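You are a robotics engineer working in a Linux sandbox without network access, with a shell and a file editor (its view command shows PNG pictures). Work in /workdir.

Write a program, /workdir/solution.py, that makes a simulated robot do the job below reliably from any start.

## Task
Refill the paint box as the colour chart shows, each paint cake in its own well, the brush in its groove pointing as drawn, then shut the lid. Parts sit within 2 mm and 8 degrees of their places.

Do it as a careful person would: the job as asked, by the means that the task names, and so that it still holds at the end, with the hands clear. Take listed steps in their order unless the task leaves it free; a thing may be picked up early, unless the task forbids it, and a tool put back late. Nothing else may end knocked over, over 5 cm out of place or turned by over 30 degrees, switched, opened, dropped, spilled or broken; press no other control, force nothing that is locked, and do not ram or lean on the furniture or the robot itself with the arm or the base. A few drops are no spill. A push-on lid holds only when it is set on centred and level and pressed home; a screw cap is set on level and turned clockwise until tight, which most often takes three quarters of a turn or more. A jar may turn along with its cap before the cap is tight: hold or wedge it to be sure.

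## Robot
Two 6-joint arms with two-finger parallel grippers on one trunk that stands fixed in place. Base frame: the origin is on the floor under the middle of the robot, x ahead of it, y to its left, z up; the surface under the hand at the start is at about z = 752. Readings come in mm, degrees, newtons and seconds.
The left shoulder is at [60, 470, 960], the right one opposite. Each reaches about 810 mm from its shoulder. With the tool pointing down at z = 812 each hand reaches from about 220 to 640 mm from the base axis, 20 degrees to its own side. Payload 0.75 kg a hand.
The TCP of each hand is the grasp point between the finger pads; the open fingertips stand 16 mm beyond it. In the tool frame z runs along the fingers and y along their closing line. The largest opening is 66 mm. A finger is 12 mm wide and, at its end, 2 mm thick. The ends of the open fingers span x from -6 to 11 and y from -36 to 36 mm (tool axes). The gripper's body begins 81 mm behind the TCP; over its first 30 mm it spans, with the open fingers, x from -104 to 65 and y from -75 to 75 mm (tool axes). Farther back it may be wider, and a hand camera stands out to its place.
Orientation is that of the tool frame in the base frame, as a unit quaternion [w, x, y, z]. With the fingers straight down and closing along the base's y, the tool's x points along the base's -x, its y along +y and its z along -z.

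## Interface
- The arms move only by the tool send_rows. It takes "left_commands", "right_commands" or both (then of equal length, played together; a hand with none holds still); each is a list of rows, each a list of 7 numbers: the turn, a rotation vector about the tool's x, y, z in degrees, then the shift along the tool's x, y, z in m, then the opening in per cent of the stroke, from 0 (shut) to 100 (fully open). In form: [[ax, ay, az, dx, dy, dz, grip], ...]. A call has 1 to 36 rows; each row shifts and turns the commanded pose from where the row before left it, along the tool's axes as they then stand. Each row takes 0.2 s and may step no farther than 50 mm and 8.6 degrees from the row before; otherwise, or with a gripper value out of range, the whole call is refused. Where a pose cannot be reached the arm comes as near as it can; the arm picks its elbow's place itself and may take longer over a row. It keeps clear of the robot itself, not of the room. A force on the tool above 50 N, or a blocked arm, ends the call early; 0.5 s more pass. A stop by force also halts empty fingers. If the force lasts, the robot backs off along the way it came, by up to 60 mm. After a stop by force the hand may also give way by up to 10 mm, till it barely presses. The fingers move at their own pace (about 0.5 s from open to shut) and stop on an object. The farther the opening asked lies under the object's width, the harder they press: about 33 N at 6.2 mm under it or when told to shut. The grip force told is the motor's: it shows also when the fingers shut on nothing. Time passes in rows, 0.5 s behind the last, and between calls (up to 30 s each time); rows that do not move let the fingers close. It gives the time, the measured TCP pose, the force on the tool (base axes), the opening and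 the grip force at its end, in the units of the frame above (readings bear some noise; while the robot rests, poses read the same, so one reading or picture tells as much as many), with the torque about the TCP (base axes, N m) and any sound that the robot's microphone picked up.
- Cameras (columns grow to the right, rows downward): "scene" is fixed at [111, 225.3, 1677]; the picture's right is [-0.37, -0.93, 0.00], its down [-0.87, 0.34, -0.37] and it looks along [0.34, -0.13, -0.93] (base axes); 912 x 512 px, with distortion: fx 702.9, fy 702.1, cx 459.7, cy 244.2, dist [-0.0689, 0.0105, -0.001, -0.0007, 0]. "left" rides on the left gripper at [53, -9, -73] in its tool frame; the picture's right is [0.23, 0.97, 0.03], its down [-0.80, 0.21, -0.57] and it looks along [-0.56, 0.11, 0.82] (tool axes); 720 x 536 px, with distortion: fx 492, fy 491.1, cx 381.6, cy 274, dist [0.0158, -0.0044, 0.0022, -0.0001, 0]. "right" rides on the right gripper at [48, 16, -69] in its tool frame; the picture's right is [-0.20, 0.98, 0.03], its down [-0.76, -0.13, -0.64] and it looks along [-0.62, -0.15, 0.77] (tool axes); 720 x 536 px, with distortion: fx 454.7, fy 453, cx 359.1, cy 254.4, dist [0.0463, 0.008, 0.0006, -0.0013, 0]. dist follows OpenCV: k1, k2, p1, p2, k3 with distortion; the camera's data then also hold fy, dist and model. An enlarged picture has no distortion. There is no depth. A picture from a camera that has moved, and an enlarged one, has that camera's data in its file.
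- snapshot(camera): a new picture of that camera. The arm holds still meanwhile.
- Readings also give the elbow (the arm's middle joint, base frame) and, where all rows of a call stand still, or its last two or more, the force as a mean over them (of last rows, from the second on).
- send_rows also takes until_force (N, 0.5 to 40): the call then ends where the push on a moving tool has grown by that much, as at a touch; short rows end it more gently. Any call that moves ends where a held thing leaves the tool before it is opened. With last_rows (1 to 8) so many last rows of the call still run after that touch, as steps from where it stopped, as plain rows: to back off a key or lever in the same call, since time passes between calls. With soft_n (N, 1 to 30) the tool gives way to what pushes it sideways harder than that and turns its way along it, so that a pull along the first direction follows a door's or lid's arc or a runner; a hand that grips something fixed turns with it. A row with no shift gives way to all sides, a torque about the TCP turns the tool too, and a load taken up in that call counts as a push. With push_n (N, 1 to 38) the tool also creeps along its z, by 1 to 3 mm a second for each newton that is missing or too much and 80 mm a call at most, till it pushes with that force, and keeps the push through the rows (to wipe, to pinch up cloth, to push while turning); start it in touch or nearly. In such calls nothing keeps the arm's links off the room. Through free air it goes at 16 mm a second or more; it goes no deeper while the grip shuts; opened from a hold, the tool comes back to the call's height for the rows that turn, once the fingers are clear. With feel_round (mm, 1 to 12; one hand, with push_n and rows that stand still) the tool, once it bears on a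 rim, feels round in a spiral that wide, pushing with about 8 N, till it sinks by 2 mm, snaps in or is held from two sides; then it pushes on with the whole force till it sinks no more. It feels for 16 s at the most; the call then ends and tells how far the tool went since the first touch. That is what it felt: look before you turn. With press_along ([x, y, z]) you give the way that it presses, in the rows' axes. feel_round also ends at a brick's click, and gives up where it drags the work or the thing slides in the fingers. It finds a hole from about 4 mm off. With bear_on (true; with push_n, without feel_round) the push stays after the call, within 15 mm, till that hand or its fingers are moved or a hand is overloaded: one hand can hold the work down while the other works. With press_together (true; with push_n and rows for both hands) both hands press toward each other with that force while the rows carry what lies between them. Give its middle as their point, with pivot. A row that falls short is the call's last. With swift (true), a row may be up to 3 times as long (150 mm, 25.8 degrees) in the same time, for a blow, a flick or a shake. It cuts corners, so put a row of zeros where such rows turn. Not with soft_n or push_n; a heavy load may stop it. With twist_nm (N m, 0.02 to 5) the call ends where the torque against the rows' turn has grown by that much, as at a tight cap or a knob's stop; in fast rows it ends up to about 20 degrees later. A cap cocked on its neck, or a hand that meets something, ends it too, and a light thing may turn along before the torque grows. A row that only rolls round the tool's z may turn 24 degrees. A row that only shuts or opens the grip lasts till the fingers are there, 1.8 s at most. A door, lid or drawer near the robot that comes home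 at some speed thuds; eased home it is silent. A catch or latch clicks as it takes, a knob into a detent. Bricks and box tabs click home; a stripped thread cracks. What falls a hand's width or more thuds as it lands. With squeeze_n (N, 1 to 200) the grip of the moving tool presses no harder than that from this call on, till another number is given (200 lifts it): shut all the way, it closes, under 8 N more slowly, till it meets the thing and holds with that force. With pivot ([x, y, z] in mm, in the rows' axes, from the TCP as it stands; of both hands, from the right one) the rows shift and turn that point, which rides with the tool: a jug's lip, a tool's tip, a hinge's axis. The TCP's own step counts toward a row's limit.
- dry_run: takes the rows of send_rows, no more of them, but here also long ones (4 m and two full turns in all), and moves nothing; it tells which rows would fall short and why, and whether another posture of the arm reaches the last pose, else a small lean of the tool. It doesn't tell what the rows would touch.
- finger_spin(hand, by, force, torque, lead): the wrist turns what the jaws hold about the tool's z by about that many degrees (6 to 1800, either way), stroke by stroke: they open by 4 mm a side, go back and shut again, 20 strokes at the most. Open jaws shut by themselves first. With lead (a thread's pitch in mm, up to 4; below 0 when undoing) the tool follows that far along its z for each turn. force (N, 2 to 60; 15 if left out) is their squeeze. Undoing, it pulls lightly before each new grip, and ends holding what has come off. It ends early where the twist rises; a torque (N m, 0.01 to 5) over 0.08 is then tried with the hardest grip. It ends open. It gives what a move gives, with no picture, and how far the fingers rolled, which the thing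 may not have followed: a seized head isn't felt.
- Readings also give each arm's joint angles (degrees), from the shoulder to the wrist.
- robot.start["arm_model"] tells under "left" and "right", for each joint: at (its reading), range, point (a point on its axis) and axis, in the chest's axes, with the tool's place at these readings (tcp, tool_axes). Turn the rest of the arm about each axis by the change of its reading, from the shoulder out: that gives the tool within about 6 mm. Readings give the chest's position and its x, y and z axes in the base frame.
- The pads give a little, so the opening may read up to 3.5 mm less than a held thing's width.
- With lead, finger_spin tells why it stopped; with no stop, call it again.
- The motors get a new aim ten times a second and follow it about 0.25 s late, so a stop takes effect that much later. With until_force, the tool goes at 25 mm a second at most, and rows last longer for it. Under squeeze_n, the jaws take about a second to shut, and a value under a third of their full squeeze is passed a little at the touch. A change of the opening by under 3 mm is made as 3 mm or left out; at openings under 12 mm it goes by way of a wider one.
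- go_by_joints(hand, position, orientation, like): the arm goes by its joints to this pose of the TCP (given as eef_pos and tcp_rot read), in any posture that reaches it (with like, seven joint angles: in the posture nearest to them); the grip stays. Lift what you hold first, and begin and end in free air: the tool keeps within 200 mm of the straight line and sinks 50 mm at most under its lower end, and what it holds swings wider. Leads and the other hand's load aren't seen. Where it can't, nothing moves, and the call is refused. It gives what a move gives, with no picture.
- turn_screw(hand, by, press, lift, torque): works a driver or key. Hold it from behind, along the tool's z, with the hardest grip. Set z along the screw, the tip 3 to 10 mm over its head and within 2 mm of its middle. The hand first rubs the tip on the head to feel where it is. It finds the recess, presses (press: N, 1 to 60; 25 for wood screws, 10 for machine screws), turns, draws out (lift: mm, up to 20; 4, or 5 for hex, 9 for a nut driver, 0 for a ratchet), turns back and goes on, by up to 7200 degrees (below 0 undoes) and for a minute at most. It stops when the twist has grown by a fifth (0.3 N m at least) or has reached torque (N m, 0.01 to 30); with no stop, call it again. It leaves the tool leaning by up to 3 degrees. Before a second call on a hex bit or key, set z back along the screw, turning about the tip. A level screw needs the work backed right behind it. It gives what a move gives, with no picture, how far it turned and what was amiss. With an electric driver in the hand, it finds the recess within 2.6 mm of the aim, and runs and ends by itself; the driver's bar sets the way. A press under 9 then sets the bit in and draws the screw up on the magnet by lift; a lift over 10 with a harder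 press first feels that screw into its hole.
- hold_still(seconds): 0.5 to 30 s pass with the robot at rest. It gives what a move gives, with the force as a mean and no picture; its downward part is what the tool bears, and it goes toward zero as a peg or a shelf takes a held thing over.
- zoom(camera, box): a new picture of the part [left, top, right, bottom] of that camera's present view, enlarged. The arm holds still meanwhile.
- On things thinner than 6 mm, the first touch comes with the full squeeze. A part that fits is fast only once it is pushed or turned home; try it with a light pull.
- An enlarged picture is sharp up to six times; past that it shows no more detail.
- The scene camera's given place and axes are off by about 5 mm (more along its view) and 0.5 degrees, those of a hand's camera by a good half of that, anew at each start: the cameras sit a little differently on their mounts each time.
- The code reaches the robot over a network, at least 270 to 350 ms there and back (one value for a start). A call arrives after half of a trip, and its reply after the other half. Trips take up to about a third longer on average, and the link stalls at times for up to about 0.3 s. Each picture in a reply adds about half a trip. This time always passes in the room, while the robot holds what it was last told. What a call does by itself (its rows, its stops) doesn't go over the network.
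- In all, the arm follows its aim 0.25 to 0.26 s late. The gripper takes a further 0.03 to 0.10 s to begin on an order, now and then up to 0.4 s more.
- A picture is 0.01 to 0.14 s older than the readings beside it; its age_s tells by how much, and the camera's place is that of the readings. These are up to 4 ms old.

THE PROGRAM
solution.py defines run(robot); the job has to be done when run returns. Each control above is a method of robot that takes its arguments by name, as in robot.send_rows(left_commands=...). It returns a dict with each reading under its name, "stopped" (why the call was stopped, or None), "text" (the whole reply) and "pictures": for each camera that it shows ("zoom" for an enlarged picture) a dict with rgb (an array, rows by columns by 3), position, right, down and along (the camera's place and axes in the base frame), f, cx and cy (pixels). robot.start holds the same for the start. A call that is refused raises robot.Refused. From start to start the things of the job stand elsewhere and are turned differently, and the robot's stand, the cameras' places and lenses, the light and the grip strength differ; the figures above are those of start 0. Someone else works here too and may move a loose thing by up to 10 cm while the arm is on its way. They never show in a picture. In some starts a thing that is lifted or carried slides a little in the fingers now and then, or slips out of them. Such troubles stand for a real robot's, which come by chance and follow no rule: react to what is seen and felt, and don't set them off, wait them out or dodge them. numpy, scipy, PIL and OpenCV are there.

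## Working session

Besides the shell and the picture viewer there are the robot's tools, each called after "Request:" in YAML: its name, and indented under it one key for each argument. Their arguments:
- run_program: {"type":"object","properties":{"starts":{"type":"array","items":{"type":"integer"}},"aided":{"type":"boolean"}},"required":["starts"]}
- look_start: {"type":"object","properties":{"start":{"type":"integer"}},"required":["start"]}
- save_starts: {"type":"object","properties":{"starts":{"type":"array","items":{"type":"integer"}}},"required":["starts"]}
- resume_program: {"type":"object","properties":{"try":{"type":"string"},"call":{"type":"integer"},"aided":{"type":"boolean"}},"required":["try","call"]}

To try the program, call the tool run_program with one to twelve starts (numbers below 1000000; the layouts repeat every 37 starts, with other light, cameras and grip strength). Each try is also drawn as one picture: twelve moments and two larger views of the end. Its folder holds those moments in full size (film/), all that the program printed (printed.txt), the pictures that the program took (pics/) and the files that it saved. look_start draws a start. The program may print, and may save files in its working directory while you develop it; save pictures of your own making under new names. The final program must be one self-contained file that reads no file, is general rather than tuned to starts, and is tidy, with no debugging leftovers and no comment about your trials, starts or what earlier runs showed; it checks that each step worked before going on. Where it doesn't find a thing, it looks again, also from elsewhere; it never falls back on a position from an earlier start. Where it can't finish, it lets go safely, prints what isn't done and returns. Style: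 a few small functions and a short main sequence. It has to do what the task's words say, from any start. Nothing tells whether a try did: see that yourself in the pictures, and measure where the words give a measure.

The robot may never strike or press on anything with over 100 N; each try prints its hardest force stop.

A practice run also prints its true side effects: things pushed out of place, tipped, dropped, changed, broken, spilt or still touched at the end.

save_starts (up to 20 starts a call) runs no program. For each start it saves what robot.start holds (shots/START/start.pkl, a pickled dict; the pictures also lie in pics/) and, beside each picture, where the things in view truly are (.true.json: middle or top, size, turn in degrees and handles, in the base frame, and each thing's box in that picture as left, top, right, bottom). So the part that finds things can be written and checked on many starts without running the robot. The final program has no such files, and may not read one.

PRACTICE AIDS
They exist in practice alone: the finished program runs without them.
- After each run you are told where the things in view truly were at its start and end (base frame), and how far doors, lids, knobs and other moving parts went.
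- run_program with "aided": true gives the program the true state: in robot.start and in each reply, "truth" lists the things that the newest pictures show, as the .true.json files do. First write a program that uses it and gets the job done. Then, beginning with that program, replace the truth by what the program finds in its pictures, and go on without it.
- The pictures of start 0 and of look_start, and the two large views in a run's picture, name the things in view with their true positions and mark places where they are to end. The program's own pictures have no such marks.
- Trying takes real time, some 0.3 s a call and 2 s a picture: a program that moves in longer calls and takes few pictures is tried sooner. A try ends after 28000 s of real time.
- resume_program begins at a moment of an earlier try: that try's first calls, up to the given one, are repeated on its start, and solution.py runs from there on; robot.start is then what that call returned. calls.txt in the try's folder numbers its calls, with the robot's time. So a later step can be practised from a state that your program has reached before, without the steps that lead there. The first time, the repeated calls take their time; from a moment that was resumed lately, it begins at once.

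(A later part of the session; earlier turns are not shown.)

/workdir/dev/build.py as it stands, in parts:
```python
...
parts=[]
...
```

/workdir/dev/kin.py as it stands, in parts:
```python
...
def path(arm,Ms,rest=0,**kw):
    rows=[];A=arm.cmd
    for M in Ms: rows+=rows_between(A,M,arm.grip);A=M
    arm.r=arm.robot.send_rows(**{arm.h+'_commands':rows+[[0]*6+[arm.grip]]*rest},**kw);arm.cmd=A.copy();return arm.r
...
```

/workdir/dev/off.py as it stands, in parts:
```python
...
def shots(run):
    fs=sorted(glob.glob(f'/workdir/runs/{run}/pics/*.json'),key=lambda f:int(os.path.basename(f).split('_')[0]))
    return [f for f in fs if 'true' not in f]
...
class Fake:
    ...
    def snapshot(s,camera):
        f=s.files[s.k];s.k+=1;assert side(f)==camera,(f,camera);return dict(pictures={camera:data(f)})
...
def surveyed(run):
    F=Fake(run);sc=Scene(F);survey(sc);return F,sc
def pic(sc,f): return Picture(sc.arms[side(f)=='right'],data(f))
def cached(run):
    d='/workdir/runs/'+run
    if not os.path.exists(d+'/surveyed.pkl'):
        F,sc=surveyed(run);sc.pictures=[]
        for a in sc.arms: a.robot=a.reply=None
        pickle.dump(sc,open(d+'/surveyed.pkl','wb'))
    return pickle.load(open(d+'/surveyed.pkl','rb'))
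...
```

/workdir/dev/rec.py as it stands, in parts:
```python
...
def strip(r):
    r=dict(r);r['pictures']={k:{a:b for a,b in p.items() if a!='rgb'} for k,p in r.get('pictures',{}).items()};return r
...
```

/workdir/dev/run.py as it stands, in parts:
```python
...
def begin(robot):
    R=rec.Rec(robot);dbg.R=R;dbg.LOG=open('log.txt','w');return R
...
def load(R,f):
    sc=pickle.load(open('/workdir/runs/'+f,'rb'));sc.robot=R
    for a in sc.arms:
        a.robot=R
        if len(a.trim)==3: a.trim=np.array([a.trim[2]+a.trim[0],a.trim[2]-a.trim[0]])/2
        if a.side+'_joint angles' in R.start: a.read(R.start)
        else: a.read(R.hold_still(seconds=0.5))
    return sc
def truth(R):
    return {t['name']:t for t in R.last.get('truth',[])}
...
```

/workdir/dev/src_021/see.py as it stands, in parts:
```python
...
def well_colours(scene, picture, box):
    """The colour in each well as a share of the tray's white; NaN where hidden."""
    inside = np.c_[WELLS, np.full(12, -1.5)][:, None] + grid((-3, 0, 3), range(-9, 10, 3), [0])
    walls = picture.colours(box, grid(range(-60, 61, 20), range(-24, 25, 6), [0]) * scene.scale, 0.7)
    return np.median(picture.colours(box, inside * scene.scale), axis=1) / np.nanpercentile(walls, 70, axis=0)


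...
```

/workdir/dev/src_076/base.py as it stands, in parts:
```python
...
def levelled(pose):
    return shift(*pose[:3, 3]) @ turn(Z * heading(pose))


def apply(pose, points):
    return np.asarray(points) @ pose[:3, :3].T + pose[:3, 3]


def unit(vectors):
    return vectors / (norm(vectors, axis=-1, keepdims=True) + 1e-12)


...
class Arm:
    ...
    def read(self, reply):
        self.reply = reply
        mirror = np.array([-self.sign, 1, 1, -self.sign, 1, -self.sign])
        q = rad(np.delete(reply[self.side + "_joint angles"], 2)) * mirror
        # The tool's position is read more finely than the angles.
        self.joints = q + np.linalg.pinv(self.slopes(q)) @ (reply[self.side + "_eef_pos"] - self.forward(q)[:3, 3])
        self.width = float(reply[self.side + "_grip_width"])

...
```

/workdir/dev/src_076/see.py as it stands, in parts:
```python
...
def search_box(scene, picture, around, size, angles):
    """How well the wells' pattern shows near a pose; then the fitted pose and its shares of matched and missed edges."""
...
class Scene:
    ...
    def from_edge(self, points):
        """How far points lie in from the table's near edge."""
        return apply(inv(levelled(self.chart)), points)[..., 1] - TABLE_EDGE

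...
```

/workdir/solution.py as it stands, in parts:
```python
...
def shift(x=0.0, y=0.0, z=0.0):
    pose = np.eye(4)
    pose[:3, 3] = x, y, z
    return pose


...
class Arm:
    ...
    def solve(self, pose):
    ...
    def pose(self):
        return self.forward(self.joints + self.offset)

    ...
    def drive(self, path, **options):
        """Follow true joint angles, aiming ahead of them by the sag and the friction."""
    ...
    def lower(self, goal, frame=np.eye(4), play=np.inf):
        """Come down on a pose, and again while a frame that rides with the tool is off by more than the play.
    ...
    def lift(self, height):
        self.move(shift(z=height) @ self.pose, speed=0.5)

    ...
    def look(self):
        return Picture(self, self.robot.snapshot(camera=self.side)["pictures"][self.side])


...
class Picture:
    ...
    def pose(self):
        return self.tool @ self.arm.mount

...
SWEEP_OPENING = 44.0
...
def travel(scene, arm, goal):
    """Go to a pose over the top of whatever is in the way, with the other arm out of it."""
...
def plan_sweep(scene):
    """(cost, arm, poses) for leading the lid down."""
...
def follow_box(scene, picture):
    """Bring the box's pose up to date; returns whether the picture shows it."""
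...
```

```bash
cd /workdir && cat dev/off.py; cat dev/drv_lid.py | head -60; cat dev/run.py; python - <<'E'
import glob,json,numpy as np,os
for d in sorted(glob.glob('runs/0[5-7]*')):
    fs=sorted(glob.glob(d+'/pics/*.json'),key=lambda f:int(os.path.basename(f).split('_')[0]))
    fs=[f for f in fs if 'true' not in f]
    if len(fs)<60: continue
    a,b=[json.load(open(f)) for f in fs[-2:]]
    def hit(j):
        p=np.array(j['position']);v=np.array(j['along']);return p+v*(770-p[2])/v[2]
    same=np.dot(a['right'],b['right'])>.99
    print(os.path.basename(d),'%5.1f'%np.linalg.norm((hit(a)-hit(b))[:2]),'' if same else '(other view)', open(d+'/printed.txt').read().strip().split('\n')[-1][:60] if 'Not done' in open(d+'/printed.txt').read() else '')
E
```

```text
from h import *
import json,look,plan
def shots(run):
    fs=sorted(glob.glob(f'/workdir/runs/{run}/pics/*.json'),key=lambda f:int(os.path.basename(f).split('_')[0]))
    return [f for f in fs if 'true' not in f]
def data(f): return dict(json.load(open(f)),rgb=cv2.imread(f[:-4]+'png')[...,::-1].copy())
def side(f): return f[:-5].split('_')[-1]
def num(f): return int(os.path.basename(f).split('_')[0])
class Fake:
    class Refused(Exception): pass
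    def __init__(s,run):
        fs=shots(run);s.start=pickle.load(open('/workdir/shots/%s/start.pkl'%run.split('start')[1],'rb'));s.start['pictures']={side(f):data(f) for f in fs if num(f)==0}
        s.files=[f for f in fs if num(f)];s.k=0
    def snapshot(s,camera):
        f=s.files[s.k];s.k+=1;assert side(f)==camera,(f,camera);return dict(pictures={camera:data(f)})
def fake_travel(scene,arm,goal): scene.busy=arm;arm.joints=arm.solve(goal)-arm.offset
look.travel=fake_travel
def surveyed(run):
    F=Fake(run);sc=Scene(F);survey(sc);return F,sc
def pic(sc,f): return Picture(sc.arms[side(f)=='right'],data(f))
def cached(run):
    d='/workdir/runs/'+run
    if not os.path.exists(d+'/surveyed.pkl'):
        F,sc=surveyed(run);sc.pictures=[]
        for a in sc.arms: a.robot=a.reply=None
        pickle.dump(sc,open(d+'/surveyed.pkl','wb'))
    return pickle.load(open(d+'/surveyed.pkl','rb'))
def call_of(run):
    return dict(zip([num(f) for f in shots(run) if num(f)],[int(l.split()[0]) for l in open(f'/workdir/runs/{run}/calls.txt') if 'snapshot' in l]))
import sys;sys.path[:0]=['/workdir/src','/workdir/dev']
from run import *
def run(robot):
    R=begin(robot);sc=Scene(R);survey(sc);R.hold_still(seconds=.5);save(sc,'found')
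    try: lower_lid(sc);latch_lid(sc)
    except Trouble as e: print(e)
import sys,os,pickle,time,traceback,copy,glob
import rec,dbg,job,numpy as np
from job import *
N=['white','yellow','scarlet','crimson','bright blue','dark blue','light green','dark green','ochre','light brown','dark brown','black']
NAMES=[n+' paint cake' for n in N]+['pocket paintbrush']
def begin(robot):
    R=rec.Rec(robot);dbg.R=R;dbg.LOG=open('log.txt','w');return R
def save(sc,tag):
    keep=[(a.robot,a.reply) for a in sc.arms];P=getattr(sc,'pictures',[]);sc.pictures=[];rb=getattr(sc,'robot',None);sc.robot=None
    for a in sc.arms: a.robot=a.reply=None
    pickle.dump(sc,open(f'scene_{tag}.pkl','wb'));sc.pictures=P;sc.robot=rb
    for a,(r,q) in zip(sc.arms,keep): a.robot,a.reply=r,q
    dbg.note('SAVED',tag)
def load(R,f):
    sc=pickle.load(open('/workdir/runs/'+f,'rb'));sc.robot=R
    for a in sc.arms:
        a.robot=R
        if len(a.trim)==3: a.trim=np.array([a.trim[2]+a.trim[0],a.trim[2]-a.trim[0]])/2
        if a.side+'_joint angles' in R.start: a.read(R.start)
        else: a.read(R.hold_still(seconds=0.5))
    return sc
def truth(R):
    return {t['name']:t for t in R.last.get('truth',[])}
def seated(R,sc,i):
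    T=truth(R);b=T.get('watercolour paint box');c=T.get(NAMES[i])
    if not(b and c): return 'unseen'
    B=shift(*b['centre'][:2],b['foot_top_z'][0])@turn(Z*rad(b['yaw']-180))@shift(y=3.2*sc.scale)
    return dbg.fmt(apply(inv(B),c['centre'])-[*sc.parts[i].seat[:2,3],0])+' yaw %d tilt %d box %s %d'%((c['yaw']-b['yaw']+90)%180-90,c['tilt'],b['centre'],b['yaw'])
def start_no(): return int(os.getcwd().split('start')[-1])
def oblique(sc):
    arm=nearest_arm(sc,sc.box[:3,3]);arm.opening=66;earlier=[]
    for d in (170,170,170,170):
        pose=viewpoint(sc,arm,sc.box[:3,3],d,earlier,slant=50)
        if pose is not None: travel(sc,arm,pose);earlier.append(pose);p=arm.look();follow_box(sc,p);show('check',p)
def hooks(R):
    def wrap_(name,before=None,after=None):
        f=getattr(job,name)
        def g(*a,**k):
            if before: before(*a)
            r=f(*a,**k)
            if after: after(*a)
            return r
        setattr(job,name,g)
    def mark(sc,tag): R.hold_still(seconds=.5);save(sc,tag)
    wrap_('fill',lambda sc,ps:mark(sc,'found' if len(ps)>1 else 'cakes'))
    wrap_('carry',lambda sc,p:save(sc,str(R.n)),lambda sc,p:p.done and dbg.note('RESULT',p.name,seated(R,sc,sc.parts.index(p))))
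    wrap_('shut_lid',lambda sc:(brush_seen(R,sc),mark(sc,'full')))

def brush_seen(R,sc):
    b=sc.parts[-1];arm=sc.busy;arm.opening=66;earlier=[];out=[]
    for k in range(2):
        pose=viewpoint(sc,arm,apply(sc.box,(0,-20,0)),170,earlier,slant=25)
        if pose is None: continue
        travel(sc,arm,pose);earlier.append(pose);p=arm.look();follow_box(sc,p)
        q,m,_=fit_part(b,p,sc.box@shift(z=-b.size[2]/2-1.5)@b.seat,9,.7);out.append((inv(sc.box)@q)[:3,3]/sc.scale);show('final',p,(q,outline(b,p,q)),scene=sc)
    dbg.note('BRUSHSEEN',*out)
070_start488 119.2 (other view) 
070_start489 102.8 (other view) 
070_start490  35.0 (other view) 
070_start491 198.2 (other view) Not done: the paint box was not found
070_start492  89.8 (other view) 
070_start493 149.6 (other view) 
070_start494  28.1 (other view) 
070_start495   1.7  Not done: the lid stays open without paint cake 11, paint ca
070_start496  50.2 (other view) 
070_start497  56.2  Not done: the right arm was stopped: it found no way there; 
070_start498  39.2 (other view) 
070_start499  48.3 (other view) 
076_start507  25.8  
078_start512  54.0  
078_start513   4.1  
078_start514 101.3 (other view) 
078_start515  39.3 (other view) 
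078_start516 130.9 (other view) 
078_start517  54.4 (other view) 
079_start518 172.2 (other view) 
079_start519 149.9 (other view) 
079_start520 133.0 (other view) 
079_start521 151.3 (other view) 
079_start522   1.4  
079_start523  71.3 (other view) 
```

```bash
cd /workdir && sed -n 870,1055p solution.py; sed -n 1385,1706p solution.py
```

```text
@functools.cache
def hand_points(opening):
    fingers = [a + (b - a) * part for side in (1, -1) for a, b in itertools.pairwise(finger_sections(opening, side))
               for part in (0, 0.12, 0.25, 0.5, 0.75, 1)]
    return np.vstack(fingers + [BODY])


def tall_things(scene, with_lid=True):
    """The robot's own platform and shoulders, the chart, the low and the tall things behind it, and the open lid."""
    blocks = [PLATFORM] + [Block(shift(*arm.shoulder), (-88, -80, -120), (88, 80, 50)) for arm in scene.arms]
    if scene.chart is not None:
        blocks += [scene.chart_block()] + [Block(levelled(scene.chart), (-900, front, -200), (900, 500, height - CHART_HEIGHT))
                                           for front, height in ((-22, 40), (70, 250))]
    return blocks + scene.lid_blocks() if with_lid and scene.lid and scene.box is not None else blocks


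def strain(arm, pose):
    """How far a pose stretches the arm (mm from shoulder to wrist); infinite if a joint cannot take it."""
    q = np.degrees(arm.solve(pose) - arm.offset)
    possible = (q > [-150, -95, 19, -100, 12, -166]).all() and (q < [150, 66, 168, 100, 120, 166]).all()
    stretch = norm(arm.reach(pose))
    return stretch if possible and stretch < STRETCH + 0.1 else np.inf


def travel(scene, arm, goal):
    """Go to a pose over the top of whatever is in the way, with the other arm out of it."""
    for other in scene.arms:
        if other is not arm and scene.busy is other:
            park(scene, other)
    scene.busy = arm
    ends, blocks, points = (arm.pose, goal), tall_things(scene), np.r_[hand_points(round(arm.opening)), arm.load]
    if scene.table is not None:
        blocks.append(Block(np.eye(4), (0, -2000, 0), (2000, 2000, scene.table + 20)))
    short = norm((goal - arm.pose)[:2, 3]) < 25 and norm(rotation_of(inv(goal) @ arm.pose)) < 0.3
    wanted = np.array([min([22] + [clearance([block], apply(end, points)) - 1 for end in ends]) for block in blocks])
    for height in np.arange(min(end[2, 3] for end in ends), 1150, 12):
        over = [shift(z=max(0, height - end[2, 3])) @ end for end in ends]
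        swept = np.array([apply(arm.forward(arm.between(*over, part)), points) for part in np.linspace(0, 1, 25)])
        if ([clearance([block], swept) for block in blocks] >= (wanted if short else np.maximum(wanted, 12))).all():
            break
    arm.move(*over, goal, speed=0.6 if short else 1)


def hover(scene, arm, goal):
    """Go to a pose well above a goal from which the camera shows it between the fingers."""
    target, back, points = apply(goal, FINGERTIP), unit(goal[:2, 0]), hand_points(round(arm.opening))
    for height, distance in itertools.product((110, 70, 40), range(0, 141, 20)):
        pose, eye = shift(*back * distance, height) @ goal, arm.mount[:3, 3]
        pose = arm.within_reach(pose @ shift(y=eye[1] * (apply(inv(pose), target) - FINGERTIP)[2] / (FINGERTIP - eye)[2]))
        _, y, z = apply(inv(pose @ arm.mount), target)
        if y > -0.36 * z and strain(arm, pose) < np.inf and clearance(tall_things(scene), apply(pose, points)) > 8:
            return travel(scene, arm, pose)
    return travel(scene, arm, shift(z=25) @ goal)


def park(scene, arm):
    travel(scene, arm, shift(300, 470 * arm.sign, 1020) @ DOWN)
    scene.busy = None


def viewpoint(scene, arm, target, distance, earlier, yaws=range(0, 360, 30), slant=33):
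    """A pose that shows the target clear of the fingers and is unlike the earlier ones; None if there is none."""
    sight = unit([16, 0, 16] - arm.mount[:3, 3])
    focus = shift(*-(arm.mount[:3, 3] + sight * distance))
    blocks, points, options = tall_things(scene), np.r_[hand_points(OPEN), arm.load], []
    for yaw, tip, lean in rad(grid(yaws, (-35, -20, -5, 10), (-25, 0, 25))):
        pose = shift(*target) @ turn(Z * yaw) @ turn(X * lean) @ turn(-Y * tip) @ DOWN @ focus
        if strain(arm, pose) < 590 and (pose[:3, :3] @ sight)[2] < -np.cos(rad(slant)):
            novelty = min([norm(pose[:3, :3] - other[:3, :3]) for other in earlier], default=0)
            options.append((min(novelty, 1) - 0.1 * norm(arm.solve(pose) - arm.joints), pose))
    for _, pose in sorted(options, key=lambda option: -option[0]):
        line = np.linspace((pose @ arm.mount)[:3, 3], target, 60)
        if clearance(blocks, apply(pose, points)) > 30 and clearance(blocks, line) > 12:
            return pose
    return None


Way = collections.namedtuple("Way", "cost arm pose hold span opening kind")


def standing(tilt):
    """The tool's pose when its fingertips stand on the origin, tilted about their closing line."""
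    return shift(z=4.9 * abs(np.sin(tilt)) + 0.4) @ turn(Y * tilt) @ DOWN @ shift(*-FINGERTIP)


def awkwardness(arm, tool, opening, tall, low):
    """A cost for coming down on a pose near the end of the arm's reach or close to other things."""
    stretch = max(strain(arm, tool @ turn(Z * rad(roll))) for roll in (-7, 7))
    if stretch == np.inf:
        return np.inf
    points = apply(tool, np.r_[hand_points(round(opening)), np.linspace(arm.mount[:3, 3], FINGERTIP, 12)])
    room = min(clearance(tall, points + grid([0], [0], (-3, 15, 30, 50, 80))[:, None]), clearance(low, points - 3 * Z) + 3)
    return np.inf if room < 2.5 else (max(0, stretch - 570) / 15) ** 2 + (max(0, 11 - room) / 3) ** 2


def ways_to_hold(scene, part, pose, leans=(0,), skews=(0,), kinds=None):
    """The best way of each kind (arm, grip, tilt) to hold a part at a pose.

    A way has the part's pose, turned or leant as the fingers would have it, and the tool's pose relative to that.
    """
    tall, low, ways = tall_things(scene), [], {}
    if pose[2, 3] < scene.table + 8:
        low = [scene.shell_block()] + [body(other, other.pose) for other in scene.loose()
                                       if other is not part and norm(other.pose[:3, 3] - pose[:3, 3]) < 80]
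    for kind in kinds or itertools.product(scene.arms, part.grips, TILTS):
        arm, (yaw, span), tilt = kind
        hold = shift(part.handle, 0, part.bare - part.size[2] / 2) @ turn(Z * rad(yaw)) @ standing(tilt)
        # At a cake's ends, a fingertip could wedge in the gap of its well.
        cost = 0 if low or span < 20 else np.inf
        best = Way(np.inf, arm, pose, hold, span, OPEN, kind)
        for lean, skew, flip in itertools.product(leans, skews if span < 20 else (0,), part.ways_round):
            total = cost + (tilt / rad(30)) ** 2 + (lean / 6) ** 2 + (skew / 14) ** 2
            touch, slope = (span + 13 * abs(np.sin(rad(skew)))) / np.cos(rad(skew)), abs(np.sin(rad(lean)))
            opening = touch + (14 if low else 10)
            # A leaning hand stands on one fingertip, and the other one must not pass over the part as they shut.
            grips = arm.held is not None or max(part.bare, slope * opening / 2) + slope * touch / 2 < part.highest_grip
            if total < best.cost and grips:
                turned = turn(Z * rad(flip + skew)) @ turn(apply(turn(Z * rad(yaw)), X) * rad(lean))
                posed = pose @ shift(part.handle) @ turned @ shift(-part.handle)
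                total += awkwardness(arm, posed @ hold, opening, tall, low)
                best = Way(total, arm, posed, hold, span, opening, kind) if total < best.cost else best
        ways[kind] = best
    return ways


def takes_and_puts(scene, part):
    return (ways_to_hold(scene, part, part.pose, part.leans, part.skews),
            ways_to_hold(scene, part, scene.box @ part.seat, part.leans))


def least_cost(ways):
    return min(way.cost for way in ways.values())


def cheapest(takes, puts):
    return min(((takes[kind].cost + puts[kind].cost, takes[kind], puts[kind]) for kind in takes), key=lambda pair: pair[0])


def free_spots(scene, part):
    """Places on the table where a part can be put down, those that both arms reach best first."""
    ground = shift(z=scene.table + part.size[2] / 2 - scene.chart[2, 3]) @ levelled(scene.chart)
    depths = [depth for depth in range(-265, -124, 15) if depth > TABLE_EDGE + part.size.max() / 2 + 5]
    spots = apply(ground, grid(range(-280, 331, 15), depths, [0]))
    blocks = [scene.shell_block()] + [body(other, other.pose) for other in scene.loose() if other is not part]
    room = np.min([block.distances(spots + Z * height) - margin for things, height, margin in
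                   ((blocks, 0, 18), (tall_things(scene), 80, 40)) for block in things], axis=0)
    spots = spots[room > part.size.max() / 2]
    spots, chosen = spots[np.argsort(np.max([norm(spots - arm.shoulder, axis=1) for arm in scene.arms], axis=0))], []
    for spot in spots:
        if all(norm(spot - other) > 40 for other in chosen):
            chosen.append(spot)
    return chosen


def plan_carry(scene, part):
    """(cost, way to take, way to put, whether into the box): straight there, or to a spot from which that is easier."""
    takes, puts = takes_and_puts(scene, part)
    plans = [(*cheapest(takes, puts), True)]
    takes = ways_to_hold(scene, part, part.pose, LEANS, part.skews)
    for index, spot in enumerate(free_spots(scene, part)):
        if min(plan[0] for plan in plans) < 3 + 0.5 * index:
            break
        for yaw in range(0, 360 // len(part.ways_round), 30):
            between = ways_to_hold(scene, part, shift(*spot) @ turn(Z * rad(yaw)))
            cost, take, put = cheapest(takes, between)
            plans.append((2 + 0.5 * cost + cheapest(between, puts)[0], take, put, False))
    return min(plans, key=lambda plan: plan[0])


def drawn_aside(tool):
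    """A leaning hand's pose, drawn out from under what rests on its lower finger."""
    return shift(*-20 * unit(tool[:2, 2]), 5) @ tool


def plan_rest(scene, part, kind, topple=False):
    """A way to put a held part back on the table; if it is to topple over, with the hand leaning far to one side."""
    kind, leans = ((*kind[:2], 0), (-42, 42)) if topple else (kind, (0,))
    ways = [ways_to_hold(scene, part, shift(*spot) @ turn(Z * rad(yaw)), leans, kinds=[kind])[kind]
            for spot in free_spots(scene, part) for yaw in range(0, 360 // len(part.ways_round), 30)]
    if topple:
        ways = [way for way in ways if awkwardness(way.arm, drawn_aside(way.pose @ way.hold), OPEN, tall_things(scene), []) < 1]
    if all(way.cost == np.inf for way in ways):
        raise Trouble(f"there is no free spot for {part.name}")
    return min(ways, key=lambda way: way.cost + norm((way.pose - scene.box)[:3, 3]) / 150 + norm(way.arm.reach(way.pose @ way.hold)) / 100)


GAP = 2.4  # how far over the tray a part is lined up with its place


def track(scene, part, picture, span, depth):
    """Bring a lying part's pose up to date."""
    part.pose[2, 3] = scene.table + picture.arm.floor + part.size[2] / 2
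    pose, matched, missed = fit_lying(part, picture, part.pose, span, depth)
    clear = stands_out(part, picture, pose)
    if matched < max(0.15, (0.5 - 0.3 * clear) * missed) or clear < 0.08:
        raise Trouble(f"{part.name} is not where it was")
    part.pose = pose


def feel_table(scene, part, arm, grasp):
    """Set the open fingers down on the table on either side of a part, and note its height."""
    for _ in range(2):
        travel(scene, arm, shift(z=14 - part.bare) @ part.pose @ grasp)
        track(scene, part, arm.look(), 5, 0.3)
        arm.lower(shift(z=4.5 - part.bare) @ part.pose @ grasp, inv(grasp), np.array([2, 2, 3]))
        arm.press()
        felt = arm.fingertips()[:, 2].min() - scene.table - 0.4
        if -6 < felt < max(arm.floor, -1) + 4.5:
            arm.floor = felt
            return
    raise Trouble(f"the fingers did not find the table beside {part.name}")


def on_its_side(part, arm):
    """Whether the shut fingers have a cake by its flat faces."""
    return isinstance(part, Cake) and abs(arm.width - part.size[2] + 0.5) < 1.8


def take(scene, part, way, regrips):
    """Pick a part up; returns whether as much of it is left bare below the fingertips as it needs to go into the box."""
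    arm, grasp, box = way.arm, inv(part.pose) @ way.pose @ way.hold, scene.box
    arm.opening = max(way.opening, 40)
    hover(scene, arm, part.pose @ grasp)
    picture, arm.opening = arm.look(), way.opening
    track(scene, part, picture, 9, 1)
    if follow_box(scene, picture) and norm((scene.box - box)[:2, 3]) > 12:
        raise Trouble("the paint box has moved")
    scene.box = box
    feel_table(scene, part, arm, grasp)
    for attempt in range(7):
        track(scene, part, arm.look(), 4, 0.1)
        if part.bare:
            arm.lower(part.pose @ grasp, inv(grasp), np.array([1.6, 1.6, 0.75]))
            if (arm.pose - part.pose @ grasp)[2, 3] > 1.5:
                continue
        arm.grip(0, squeeze_n=SQUEEZE)
        held = shift(*(inv(arm.pose) @ part.pose - inv(way.hold))[:3, 3] * [1, 0, 1]) @ inv(way.hold)
        if abs(arm.width - way.span + 0.5) > 2:
            if on_its_side(part, arm):
                arm.hold(held, body(part, held))
            break
        neat = not part.bare or (abs((way.hold @ held)[:3, 3]) < (2.5, 2.5, 0.9)).all()
        if neat or attempt >= regrips:
            arm.hold(held, body(part, held))
            arm.lift(30)
            arm.held = in_hand(part, arm.look(), held)
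            return neat
        part.pose, grasp = levelled(arm.pose @ held), inv(levelled(arm.pose @ inv(way.hold))) @ arm.pose
        arm.grip(way.opening)
    raise Trouble(f"{part.name} was not gripped")


def in_hand(part, picture, held):
    """Where a part sits between the fingers."""
    picture = part.shown(picture)
    picture.hide_fingers()
    pose, along = picture.tool @ held, np.round(unit(held[0, :3] * [1, 1, 0]))
    edges = outline(part, picture, pose)
    slid = picture.slide(pose, edges, np.outer(np.arange(-2.1, 2.2, 0.3), np.r_[0, 0, 0, along]))
    fitted = picture.fit(slid, edges, (1.0, 0.8, 0.6), (0.2, 0.2, 1, 0.7, 0.7, 0.05), signed=False, tolerance=1.0)[0]
    return inv(picture.tool) @ fitted


def sight_box(scene, arm):
    """A new picture that shows the box about where it was."""
    picture, before = arm.look(), scene.box
    if not follow_box(scene, picture) or norm((scene.box - before)[:3, 3]) > 12:
        raise Trouble("the paint box has moved")
    return picture


def sight_seat(scene, part, arm, seat, trust=0.3):
    """How far the camera shows a held part from a pose in the box, in the box's axes."""
    picture = sight_box(scene, arm)
    slip = error_of(inv(arm.held) @ in_hand(part, picture, arm.held))
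    arm.held = arm.held @ shift(*trust * slip[:3])
    miss = error_of(inv(scene.box @ shift(*seat[:3, 3])) @ picture.tool @ arm.held @ inv(turn(rotation_of(seat))))
    return miss


def over_tray(scene, arm):
    return apply(inv(scene.box), arm.fingertips())[:, 2].min()


def insert(scene, part, arm, seat):
    """Lower a part into its place until the fingertips stand on the tray."""
    seat = shift(z=GAP - body(part, seat).corners[:, 2].min()) @ seat
    hover(scene, arm, scene.box @ seat @ inv(arm.held))
    sight_seat(scene, part, arm, seat)
    travel(scene, arm, shift(z=9) @ scene.box @ seat @ inv(arm.held))
    sight_seat(scene, part, arm, seat)
    box = scene.box
    for attempt in range(10):
        if norm((scene.box - box)[:2, 3]) > 7:
            break
        start = shift(*-arm.drift) @ seat
        arm.lower(scene.box @ start @ inv(arm.held), arm.held @ inv(turn(rotation_of(seat))), part.play)
        if (abs(sight_seat(scene, part, arm, start)[[0, 1, 5]]) < np.r_[part.play[:2] + 0.15, 1.2] * 1.1**attempt).all():
            arm.press()
            miss = sight_seat(scene, part, arm, seat, trust=0)
            arm.drift = np.clip(arm.drift + 0.35 * miss[:2], -1.8, 1.8)
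            height = over_tray(scene, arm)
            if min(height, miss[2] + GAP + part.bare + 0.3) < 1.2 and (abs(miss[:2]) < part.slack).all():
                return
    arm.drift = np.zeros(2)
    raise Trouble(f"{part.name} could not be lined up")


def touch_again(arm, pose, opening):
    arm.grip(opening)
    arm.lower(shift(z=7) @ pose, play=np.array([3, 1.2, 3]))
    arm.press()


def feel_flush(scene, part, arm, pose, held):
    """Feel with the shut fingers that a part lies flush with the tray; take hold of it again if it sticks out."""
    touch_again(arm, pose, 0)
    height = over_tray(scene, arm)
    if abs(height) > 2.0 and arm.width < 2:
        arm.lift(14)
        touch_again(arm, pose, part.size[:2].min() + 8)
        arm.grip(0)
    if arm.width > 2 or height < -4:
        arm.hold(held, body(part, held))
        raise Trouble(f"{part.name} did not sink into its place")


def free_fingers(scene, arm, pose):
    """A picture from the lifted hand. If the fingers have wedged in the groove and lifted the box, they first set it down."""
    box, picture = scene.box, arm.look()
    if follow_box(scene, picture) and (scene.box - box)[2, 3] < 3:
        return picture
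    scene.box = box
    arm.lower(shift(z=3) @ pose, play=np.array([3, 3, 0.8]))
    arm.grip(arm.opening - 3.1)
    arm.lift(14)
    return arm.look()


def seen_in_groove(scene, brush, picture):
    if not follow_box(scene, picture):
        return False
    seat = scene.box @ shift(z=-GROOVE_DEPTH) @ brush.seat
    pose, matched, _ = fit_part(brush, picture, seat, 6, 0.3)
    return matched > 0.15 and (abs(error_of(inv(seat) @ pose)[[1, 5]]) < (2, 2.5)).all()


def leave_seated(scene, part, arm):
    """Let go of a part and make sure that it has sunk into its place: the brush by sight, as a touch may shift it."""
    pose, held = arm.pose, arm.held
    arm.release(arm.width + 5)
    arm.lift(14)
    if isinstance(part, Cake) or not seen_in_groove(scene, part, free_fingers(scene, arm, pose)):
        feel_flush(scene, part, arm, pose, held)
    part.done = True
    if isinstance(part, Cake):
        scene.well_colours[part.well] = 0.9 * part.colour
    arm.lift(30)
    arm.opening = OPEN


def put_down(scene, part, way):
    arm, topples = way.arm, on_its_side(part, way.arm)
    goal = shift(z=arm.floor) @ way.pose @ (shift(z=4) @ way.hold if topples else inv(arm.held))
    travel(scene, arm, shift(z=25) @ goal)
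    arm.lower(shift(z=5) @ goal)
    arm.press()
    part.pose = levelled(arm.pose @ arm.held)
    arm.release(arm.width + 12)
    if topples:
        part.pose, part.last_seen = None, part.pose[:3, 3]
        arm.move(drawn_aside(arm.pose), speed=0.2)
    arm.lift(30)
    arm.opening = OPEN


def make_room(scene, cost_in):
    """Slide the box with the fingertips on its tray, if that makes the next step less awkward or brings the box back."""
    find_box(scene, nearest_arm(scene, scene.box[:3, 3]))
    slide = plan_room(scene, cost_in)
    if slide is None:
        return
    cost, arm, pose = plan_press(scene, scene.box[:3, 3], slide)
    if cost < np.inf:
        arm.opening = 0
        travel(scene, arm, shift(z=20) @ pose)
        arm.lower(shift(z=4) @ pose)
        arm.press()
        arm.push(slide=slide)
        arm.lift(30)
        scene.box = shift(*slide) @ scene.box
        find_box(scene, arm)


def nudge(scene, part, arm, pose, slide):
    """Push a part out of a tight spot with the shut fingertips; it then has to be looked for anew."""
    beside, arm.opening = inv(part.pose) @ pose, OPEN
    with contextlib.suppress(Trouble):
        hover(scene, arm, pose)
        track(scene, part, arm.look(), 9, 1)
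        pose, arm.opening = part.pose @ beside, 0
        travel(scene, arm, shift(z=20) @ pose)
        arm.lower(pose, play=np.array([2, 2, 1]))
        arm.move(shift(*slide) @ pose, speed=0.08)
        arm.lift(30)
    part.pose, part.last_seen, arm.opening = None, part.pose[:3, 3] + slide, OPEN


def rise(scene, arm):
    """Draw the fingers straight up, clear of the box's tray and of what lies on the table."""
    arm.lift(max(5, scene.table + 50 - arm.fingertips()[:, 2].min()))


def let_go(scene, arm):
    """Set down whatever is still held right below the hand."""
    if arm.held is not None and arm.width > 2:
        arm.move(shift(z=min(0, scene.table + 35 - arm.fingertips()[:, 2].min())) @ arm.pose, speed=0.4)
        arm.press()
    arm.release(arm.width + 8)
    rise(scene, arm)


def recover(scene, part, way):
    """After a mishap: put a part that is still held back on the table, or else count it as missing."""
    arm = way.arm
    for _ in range(3):
        if arm.held is not None and arm.width > 2:
            with contextlib.suppress(Trouble):
                rise(scene, arm)
                find_box(scene, arm)
                return put_down(scene, part, plan_rest(scene, part, way.kind, on_its_side(part, arm)))
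    part.pose, part.last_seen = None, arm.pose[:3, 3]
    let_go(scene, arm)
    arm.opening = OPEN
    find_box(scene, nearest_arm(scene, scene.box[:3, 3]))


def carry(scene, part):
    """Take a part to its place in the box, or to a spot from which that is easier."""
    cost, taking, putting, home = plan_carry(scene, part)
    if cost + strayed(scene) > 12:
        make_room(scene, lambda moved: sum(map(least_cost, takes_and_puts(moved, part))))
        cost, taking, putting, home = plan_carry(scene, part)
    if cost > 12 and (plan := plan_nudge(scene, part)):
        return nudge(scene, part, *plan)
    if cost == np.inf:
        return
    seat = inv(scene.box) @ putting.pose
    try:
        if take(scene, part, taking, 3 if home else 0) and home:
            insert(scene, part, taking.arm, seat)
            leave_seated(scene, part, taking.arm)
        else:
            put_down(scene, part, plan_rest(scene, part, taking.kind) if home else putting)
    except Trouble as trouble:
        print(f"Trying again: {trouble}")
        recover(scene, part, taking)


def pinch_on_tray(scene, part, way):
    """Shut the fingers just over the tray, or over its rim where they would catch on that, and hold what is between them."""
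    arm, grasp = way.arm, inv(scene.box) @ way.pose @ way.hold
    tips = apply(grasp, fingertips(way.opening))
    inside = Block(np.eye(4), *np.array(INSIDE_RIM) * scene.scale).distances(tips).max() < 0
    grasp, arm.opening = shift(z=(0.8 if inside else 4) - tips[:, 2].min()) @ grasp, way.opening
    hover(scene, arm, scene.box @ grasp)
    for height in (25, 12, 0):
        sight_box(scene, arm)
        arm.lower(shift(z=height) @ scene.box @ grasp, play=np.array([2, 2, 0.6]) + height)
    arm.grip(0, squeeze_n=SQUEEZE)
    arm.hold(inv(way.hold), body(part, inv(way.hold)))


def retrieve(scene, part, place):
    """Put a part that lies at a place in the box back on the table, unless it has sunk into its own place."""
    at_home = norm(apply(place - part.seat, X * part.handle)[:2]) < 7
    way = min(ways_to_hold(scene, part, scene.box @ place, LEANS, part.skews).values(), key=lambda way: way.cost)
    if way.cost < np.inf:
        with contextlib.suppress(Trouble):
            pinch_on_tray(scene, part, way)
            if at_home and way.arm.width < 2:
                return leave_seated(scene, part, way.arm)
        recover(scene, part, way)


def regain(scene, parts):
    """Look for missing parts on the box's tray and on the table; at last, feel whether a cake is in its well."""
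    missing = [part for part in parts if part.pose is None]
    for part in missing:
        if (place := search_tray(scene, part)) is not None:
            retrieve(scene, part, place)
    search(scene, [part for part in parts if not part.done])
    for part in missing:
        if isinstance(part, Cake) and part.pose is None and not part.done:
            retrieve(scene, part, part.seat)


def fill(scene, parts):
    """Bring parts of one kind into the box, the nearest first."""
    tries = collections.Counter()
    while todo := [part for part in parts if not part.done and tries[part] < 6]:
        if any(part.pose is None for part in todo):
            regain(scene, [part for part in parts if not part.done])
            tries.update(3 * [part for part in todo if part.pose is None])
        else:
            part = min(todo, key=lambda part: (tries[part] // 2, norm((part.pose - scene.box)[:3, 3])))
            tries[part] += 1
            carry(scene, part)
```

```bash
cd /workdir && cat > dev/vsweep.py <<'E'
from off import *
for m in(look,see,base): m.note=lambda *a:None
def aim(sc,f,d=260):
    p=pic(sc,f);arm=p.arm;sight=unit([16,0,16]-arm.mount[:3,3]);return apply(p.tool,arm.mount[:3,3]+sight*d)
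for d in sorted(sum([glob.glob(f'/workdir/runs/{r}*') for r in sys.argv[1:]],[])):
    run=os.path.basename(d)
    if 'Not done' in open(d+'/printed.txt').read() or not os.path.exists(d+'/surveyed.pkl'): continue
    sc=cached(run);sc.well_colours=np.array([.9*p.colour for p in sc.parts[:12]]);b0=sc.box;best=None
    for f in shots(run)[::-1][2:6]:
        p=pic(sc,f);u,b,m,mi=search_box(sc,p,levelled(b0),(420,380),range(-40,41,8))
        if m>.3 and u<.2: best=b;break
    if best is None: print(run,'none');continue
    e=aim(sc,shots(run)[-1]);close=-best[:3,1]
    print(run,'before sweep, from survey %.0f'%norm((best-b0)[:2,3]),'sweep shift (box axes)',np.round(apply(inv(best),e)),'from edge %.0f'%sc.from_edge(best[:3,3]),'closing toward edge %.2f'%(-close@levelled(sc.chart)[:3,1]),flush=True)
E
timeout 560 python dev/vsweep.py 078 079 070
```

```text
070_start488 before sweep, from survey 10 sweep shift (box axes) [-0.00 -0.00 -2.00] from edge 111 closing toward edge 1.00
070_start489 before sweep, from survey 10 sweep shift (box axes) [0.00 0.00 0.00] from edge 118 closing toward edge -0.87
070_start490 before sweep, from survey 13 sweep shift (box axes) [ 2.00  2.00 -1.00] from edge 101 closing toward edge -0.58
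070_start492 before sweep, from survey 8 sweep shift (box axes) [2.00 2.00 0.00] from edge 99 closing toward edge 0.99
070_start493 before sweep, from survey 3 sweep shift (box axes) [-2.00  3.00 -0.00] from edge 113 closing toward edge 0.80
070_start494 before sweep, from survey 4 sweep shift (box axes) [-1.00 -3.00  1.00] from edge 100 closing toward edge -0.28
070_start496 before sweep, from survey 3 sweep shift (box axes) [-0.00  0.00  1.00] from edge 121 closing toward edge 0.44
070_start498 before sweep, from survey 10 sweep shift (box axes) [-0.00 -3.00  0.00] from edge 115 closing toward edge -0.99
070_start499 before sweep, from survey 4 sweep shift (box axes) [-1.00 -0.00 -1.00] from edge 109 closing toward edge 0.69
078_start512 before sweep, from survey 8 sweep shift (box axes) [  6.00 -52.00  -0.00] from edge 92 closing toward edge 0.15
078_start513 before sweep, from survey 4 sweep shift (box axes) [-2.00 -0.00  0.00] from edge 122 closing toward edge -0.27
078_start514 before sweep, from survey 4 sweep shift (box axes) [1.00 3.00 2.00] from edge 114 closing toward edge -0.88
078_start515 before sweep, from survey 9 sweep shift (box axes) [2.00 1.00 2.00] from edge 139 closing toward edge 0.98
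078_start516 before sweep, from survey 11 sweep shift (box axes) [ 1.00  1.00 -1.00] from edge 130 closing toward edge 1.00
078_start517 before sweep, from survey 14 sweep shift (box axes) [12.00 -1.00 59.00] from edge 96 closing toward edge 0.51
079_start518 before sweep, from survey 2 sweep shift (box axes) [-1.00  0.00 -0.00] from edge 91 closing toward edge 1.00
079_start519 before sweep, from survey 3 sweep shift (box axes) [-2.00  1.00  1.00] from edge 83 closing toward edge 0.18
079_start520 before sweep, from survey 3 sweep shift (box axes) [1.00 2.00 1.00] from edge 95 closing toward edge -0.04
079_start521 before sweep, from survey 4 sweep shift (box axes) [2.00 3.00 1.00] from edge 116 closing toward edge 0.99
079_start522 before sweep, from survey 5 sweep shift (box axes) [-1.00  1.00  1.00] from edge 103 closing toward edge -0.36
079_start523 before sweep, from survey 21 sweep shift (box axes) [-3.00  2.00 -0.00] from edge 128 closing toward edge 0.96
```

```bash
cd /workdir && cat dev/rec.py dev/dbg.py dev/h.py; cat dev/drv_wedge.py; grep -n "^LID\|^HINGE\|^SHELL\|^TRAY_HEIGHT\|^TABLE_EDGE\|^LID_EDGES" -A1 solution.py
```

```text
import pickle,glob,os,cv2,numpy as np,time
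np.set_printoptions(precision=2,suppress=True,linewidth=220,floatmode='fixed')
def strip(r):
    r=dict(r);r['pictures']={k:{a:b for a,b in p.items() if a!='rgb'} for k,p in r.get('pictures',{}).items()};return r
class Rec:
    def __init__(s,robot):
        s._r=robot;s.start=robot.start;s.Refused=robot.Refused;s.f=open('rec.pkl','wb');s.n=0;pickle.dump(('start',{},strip(s.start)),s.f)
    def __getattr__(s,name):
        def call(**kw):
            try: r=getattr(s._r,name)(**kw)
            except s.Refused as e:
                pickle.dump((name,kw,str(e)),s.f);s.f.flush();raise
            s.n+=1;s.last=r;pickle.dump((name,kw,strip(r)),s.f);s.f.flush();return r
        return call
def records(d):
    out=[];f=open(d+'/rec.pkl','rb')
    while True:
        try: out.append(pickle.load(f))
        except EOFError: return out
class End(BaseException): pass
class Replay:
    class Refused(Exception): pass
    def __init__(s,d):
        s.d=d;s.R=records(d);s.i=0;s.n=0
        s.files=sorted([f for f in glob.glob(d+'/pics/*.png') if not os.path.basename(f).startswith('000_')],key=lambda f:int(os.path.basename(f).split('_')[0]));s.k=0
        s.start=s.lastmove=s.R[0][2]
        for c,p in s.start['pictures'].items(): p['rgb']=cv2.imread(f'{d}/pics/000_{c}.png')[...,::-1].copy()
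    def __getattr__(s,name):
        def call(**kw):
            while True:
                s.i+=1
                if s.i>=len(s.R): raise End('end')
                n,k,r=s.R[s.i];pic=n in('snapshot','zoom')
                if pic==(name in('snapshot','zoom')): break
                if pic: s.i-=1;return s.lastmove
            if not pic and not isinstance(r,str): s.lastmove=r
            if isinstance(r,str): raise s.Refused(r)
            s.n+=1;r=dict(r);r['pictures']={c:dict(p) for c,p in r['pictures'].items()}
            for c,p in r['pictures'].items(): s.file=s.files[s.k];p['rgb']=cv2.imread(s.file)[...,::-1].copy();s.k+=1
            s.last=r;return r
        return call
def layout(s):
    import json
    T={}
    for c in ['scene','left','right']:
        for t in json.load(open(f'/workdir/shots/{s%37}/pics/000_{c}.true.json'))['things']: T[t['name']]=t
    return T
def changes(d,tol=2):
    last={}
    for i,(n,k,r) in enumerate(records(d)):
        if isinstance(r,str): continue
        if 'left_eef_pos' in r: mv=r
        for t in r.get('truth',[]):
            o=last.get(t['name']);last[t['name']]=(i,t)
            if o and (np.abs(np.subtract(o[1]['centre'],t['centre'])).max()>=tol): print(o[0],'->',i,t['name'],o[1]['centre'],t['centre'],t.get('yaw'),t.get('tilt'),'L',np.round(mv['left_eef_pos']),'R',np.round(mv['right_eef_pos']),mv['clock'])
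import numpy as np,cv2,os,pickle
LOG=None;R=None;SHOW=True;META=None
def fmt(a):
    if isinstance(a,(float,np.floating)): return '%.2f'%a
    if isinstance(a,np.ndarray): return '['+' '.join('%.2f'%x for x in a.ravel())+']'
    return str(a)
def note(*a):
    t=('%d '%R.n if R else '')+' '.join(fmt(x) for x in a)
    if LOG: LOG.write(t+'\n');LOG.flush()
    else: print(t)
def show(tag,p,*items,scene=None,part=None):
    global META
    if not SHOW or R is None: return
    META=META or open('meta.pkl','wb');a=p.arm
    pickle.dump(dict(n=R.n,tag=tag,side=a.side,arm=dict(offset=a.offset,mount=a.mount,given_mount=a.given_mount,white=a.white,load=a.load,width=p.width),poses=[i[0] for i in items],
        box=scene and scene.box,well_colours=scene and scene.well_colours.copy(),part=part and scene.parts.index(part),done=scene and [q.done for q in scene.parts]),META);META.flush()
    im=np.ascontiguousarray(np.uint8(np.clip(p.rgb,0,255))[...,::-1]);im=cv2.resize(im,None,fx=2,fy=2,interpolation=cv2.INTER_CUBIC)
    for (pose,E),c in zip(items,[(0,255,0),(255,0,255),(0,255,255)]):
        V=np.linalg.inv(p.pose)@pose
        for u in p.pixels(E[:,:3]@V[:3,:3].T+V[:3,3]):
            if abs(u).max()<5000: cv2.circle(im,tuple((((u+.5)*2-.5)*16).astype(int).tolist()),16,c,-1,cv2.LINE_AA,4)
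    os.makedirs('dbg',exist_ok=True);cv2.imwrite('dbg/%04d_%s.jpg'%(R.n,tag),im,[1,85])
import sys;sys.path[:0]=['/workdir/src','/workdir/dev','/workdir']
import rec,job,see,base,look,plan,dbg,pickle,glob,time,os
from job import *
from mont import mont
def bgr(im): return np.ascontiguousarray(np.clip(np.nan_to_num(im),0,255).astype(np.uint8)[...,::-1])
def draw(im,p,pose,E,c=(0,255,0),k=1,o=(0,0)):
    for u in p.pixels(apply(inv(p.pose)@pose,E[:,:3])):
        if abs(u).max()<5000: cv2.circle(im,tuple((((u-o+.5)*k-.5)*16).astype(int).tolist()),12,c,-1,cv2.LINE_AA,4)
    return im
N=['white','yellow','scarlet','crimson','bright blue','dark blue','light green','dark green','ochre','light brown','dark brown','black']
def truescene(s):
    class R: start=pickle.load(open(f'/workdir/shots/{s}/start.pkl','rb'))
    sc=Scene(R);t=rec.layout(s);b=t['watercolour paint box'];c=t['colour chart']
    sc.scale=b['size'][0]/142;sc.table=b['foot_top_z'][0];sc.palette=np.ones((12,3))
    sc.box=shift(*b['centre'][:2],sc.table+13*sc.scale)@turn(Z*rad(b['yaw']-180))@shift(y=3.2*sc.scale)
    sc.chart=shift(*c['centre'][:2],sc.table+135.3)@turn(Z*rad(c['yaw']))@turn(X*CHART_LEAN)
    sc.parts=[Cake(sc,i) for i in range(12)]+[Brush(sc,np.pi)]
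    for p,n in zip(sc.parts,[n+' paint cake' for n in N]+['pocket paintbrush']):
        if n in t: p.pose=shift(*t[n]['centre'][:2],sc.table+p.size[2]/2)@turn(Z*rad(t[n]['yaw']))
    return sc
def pictures(run,ns):
    """raw picture data by call number"""
    d='/workdir/runs/'+run;R=[r for r in rec.records(d) if not isinstance(r[2],str)]
    files=sorted([f for f in glob.glob(d+'/pics/*.png') if not os.path.basename(f).startswith('000_')],key=lambda f:int(os.path.basename(f).split('_')[0]));k=0;out={};mv=R[0][2]
    for n,(name,kw,r) in enumerate(R):
        if n==0: continue
        if 'left_eef_pos' in r: mv=r
        for c,p in r['pictures'].items():
            if n in ns: out[n]=(c,dict(p,rgb=cv2.imread(files[k])[...,::-1].copy()),mv,r.get('truth',[]))
            k+=1
    return out
def metas(run):
    out=[];f=open(f'/workdir/runs/{run}/meta.pkl','rb')
    while True:
        try: out.append(pickle.load(f))
        except EOFError: return out
def rebuild(run,pick,tag='found'):
    sc=pickle.load(open(f'/workdir/runs/{run}/scene_{tag}.pkl','rb'));M=[m for m in metas(run) if pick(m)];P=pictures(run,{m['n'] for m in M})
    for m in M:
        c,data,mv,T=P[m['n']];a=copy.copy(sc.arms[c=='right']);a.__dict__.update(m['arm'])
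        if m['box'] is not None: sc.box=m['box'];sc.well_colours=m['well_colours']
        m['truth']={t['name']:t for t in T}
        yield sc,m,Picture(a,data)
import sys;sys.path[:0]=['/workdir/src','/workdir/dev']
from run import *
def run(robot):
    R=begin(robot);sc=load(R,'070_start491/surveyed.pkl');arm=sc.arms[0];sc.busy=arm;b=sc.parts[-1]
    for a in sc.arms: a.aim=None
    for i,c in enumerate(sc.parts[:12]): c.done=True;sc.well_colours[i]=.9*c.colour
    sc.box=shift(548.66,102.89,764.84)@turn(Z*rad(67.59));sc.home=sc.box[:2,3];arm.opening=0
    held=inv(arm.pose)@sc.box@shift(z=-2)@b.seat;arm.hold(held,body(b,held))
    leave_seated(sc,b,arm);brush_seen(R,sc);print(seated(R,sc,12));shut_lid(sc);withdraw(sc)
467:TRAY_HEIGHT = 15.0
468:SHELL, INSIDE_RIM = ((-71.5, -50, -15), (71.5, 42, 3)), ((-66, -44, -15), (66, 37, 15))
469:HINGE = np.array([0, 41.3, 2.3])
470:LID = [((-71, 0, -6), (71, 90.4, 2)), ((-13, 87, 0), (13, 91.5, 6))]
471-STAINS = np.array([(45, 43, 42), (42, 37, 7), (44, 32, 29), (38, 22, 25), (25, 26, 33), (11, 22, 33),
--
474:LID_EDGES = edges_of(rectangle(0, 45.2, 142, 90.4, -5.7), 4, 6)
475-CAKE, CAKE_ROUNDING = np.array([11.55, 27.0, 7.4]), 1.0
```

```bash
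cd /workdir && cat > dev/drv_sweep.py <<'E'
import sys;sys.path[:0]=['/workdir/src','/workdir/dev']
from run import *
import json
SPLIT=0
def run(robot):
    R=begin(robot);sc=load(R,'078_start512/surveyed.pkl');arm=sc.arms[0];sc.busy=arm
    for a in sc.arms: a.aim=None
    for i,c in enumerate(sc.parts): c.done=True
    for i,c in enumerate(sc.parts[:12]): sc.well_colours[i]=.9*c.colour
    print(follow_box(sc,arm.look()),truth(R))
    cost,arm,poses=plan_sweep(sc);print(cost,arm.side,np.round(inv(sc.box)@poses[0],2))
    arm.opening=SWEEP_OPENING
    travel(sc,arm,shift(z=45)@poses[0]);follow_box(sc,arm.look());arm.lower(poses[0])
    def tell(k):
        R.snapshot(camera='scene');T=truth(R);R.snapshot(camera=arm.side);T.update(truth(R))
        print(k,np.round(apply(inv(sc.box),arm.pose[:3,3])),[(n,t['centre'],t.get('yaw'),t.get('tilt')) for n,t in T.items() if 'box' in n])
    tell('low')
    n=SPLIT or len(poses)
    for k in range(0,len(poses),n):
        arm.drive([arm.solve(p) for p in poses[k:k+n]]);tell(k+n)
    arm.lift(60);tell('up')
E
cp dev/drv_sweep.py solution.py
```

```text
(no output)
```

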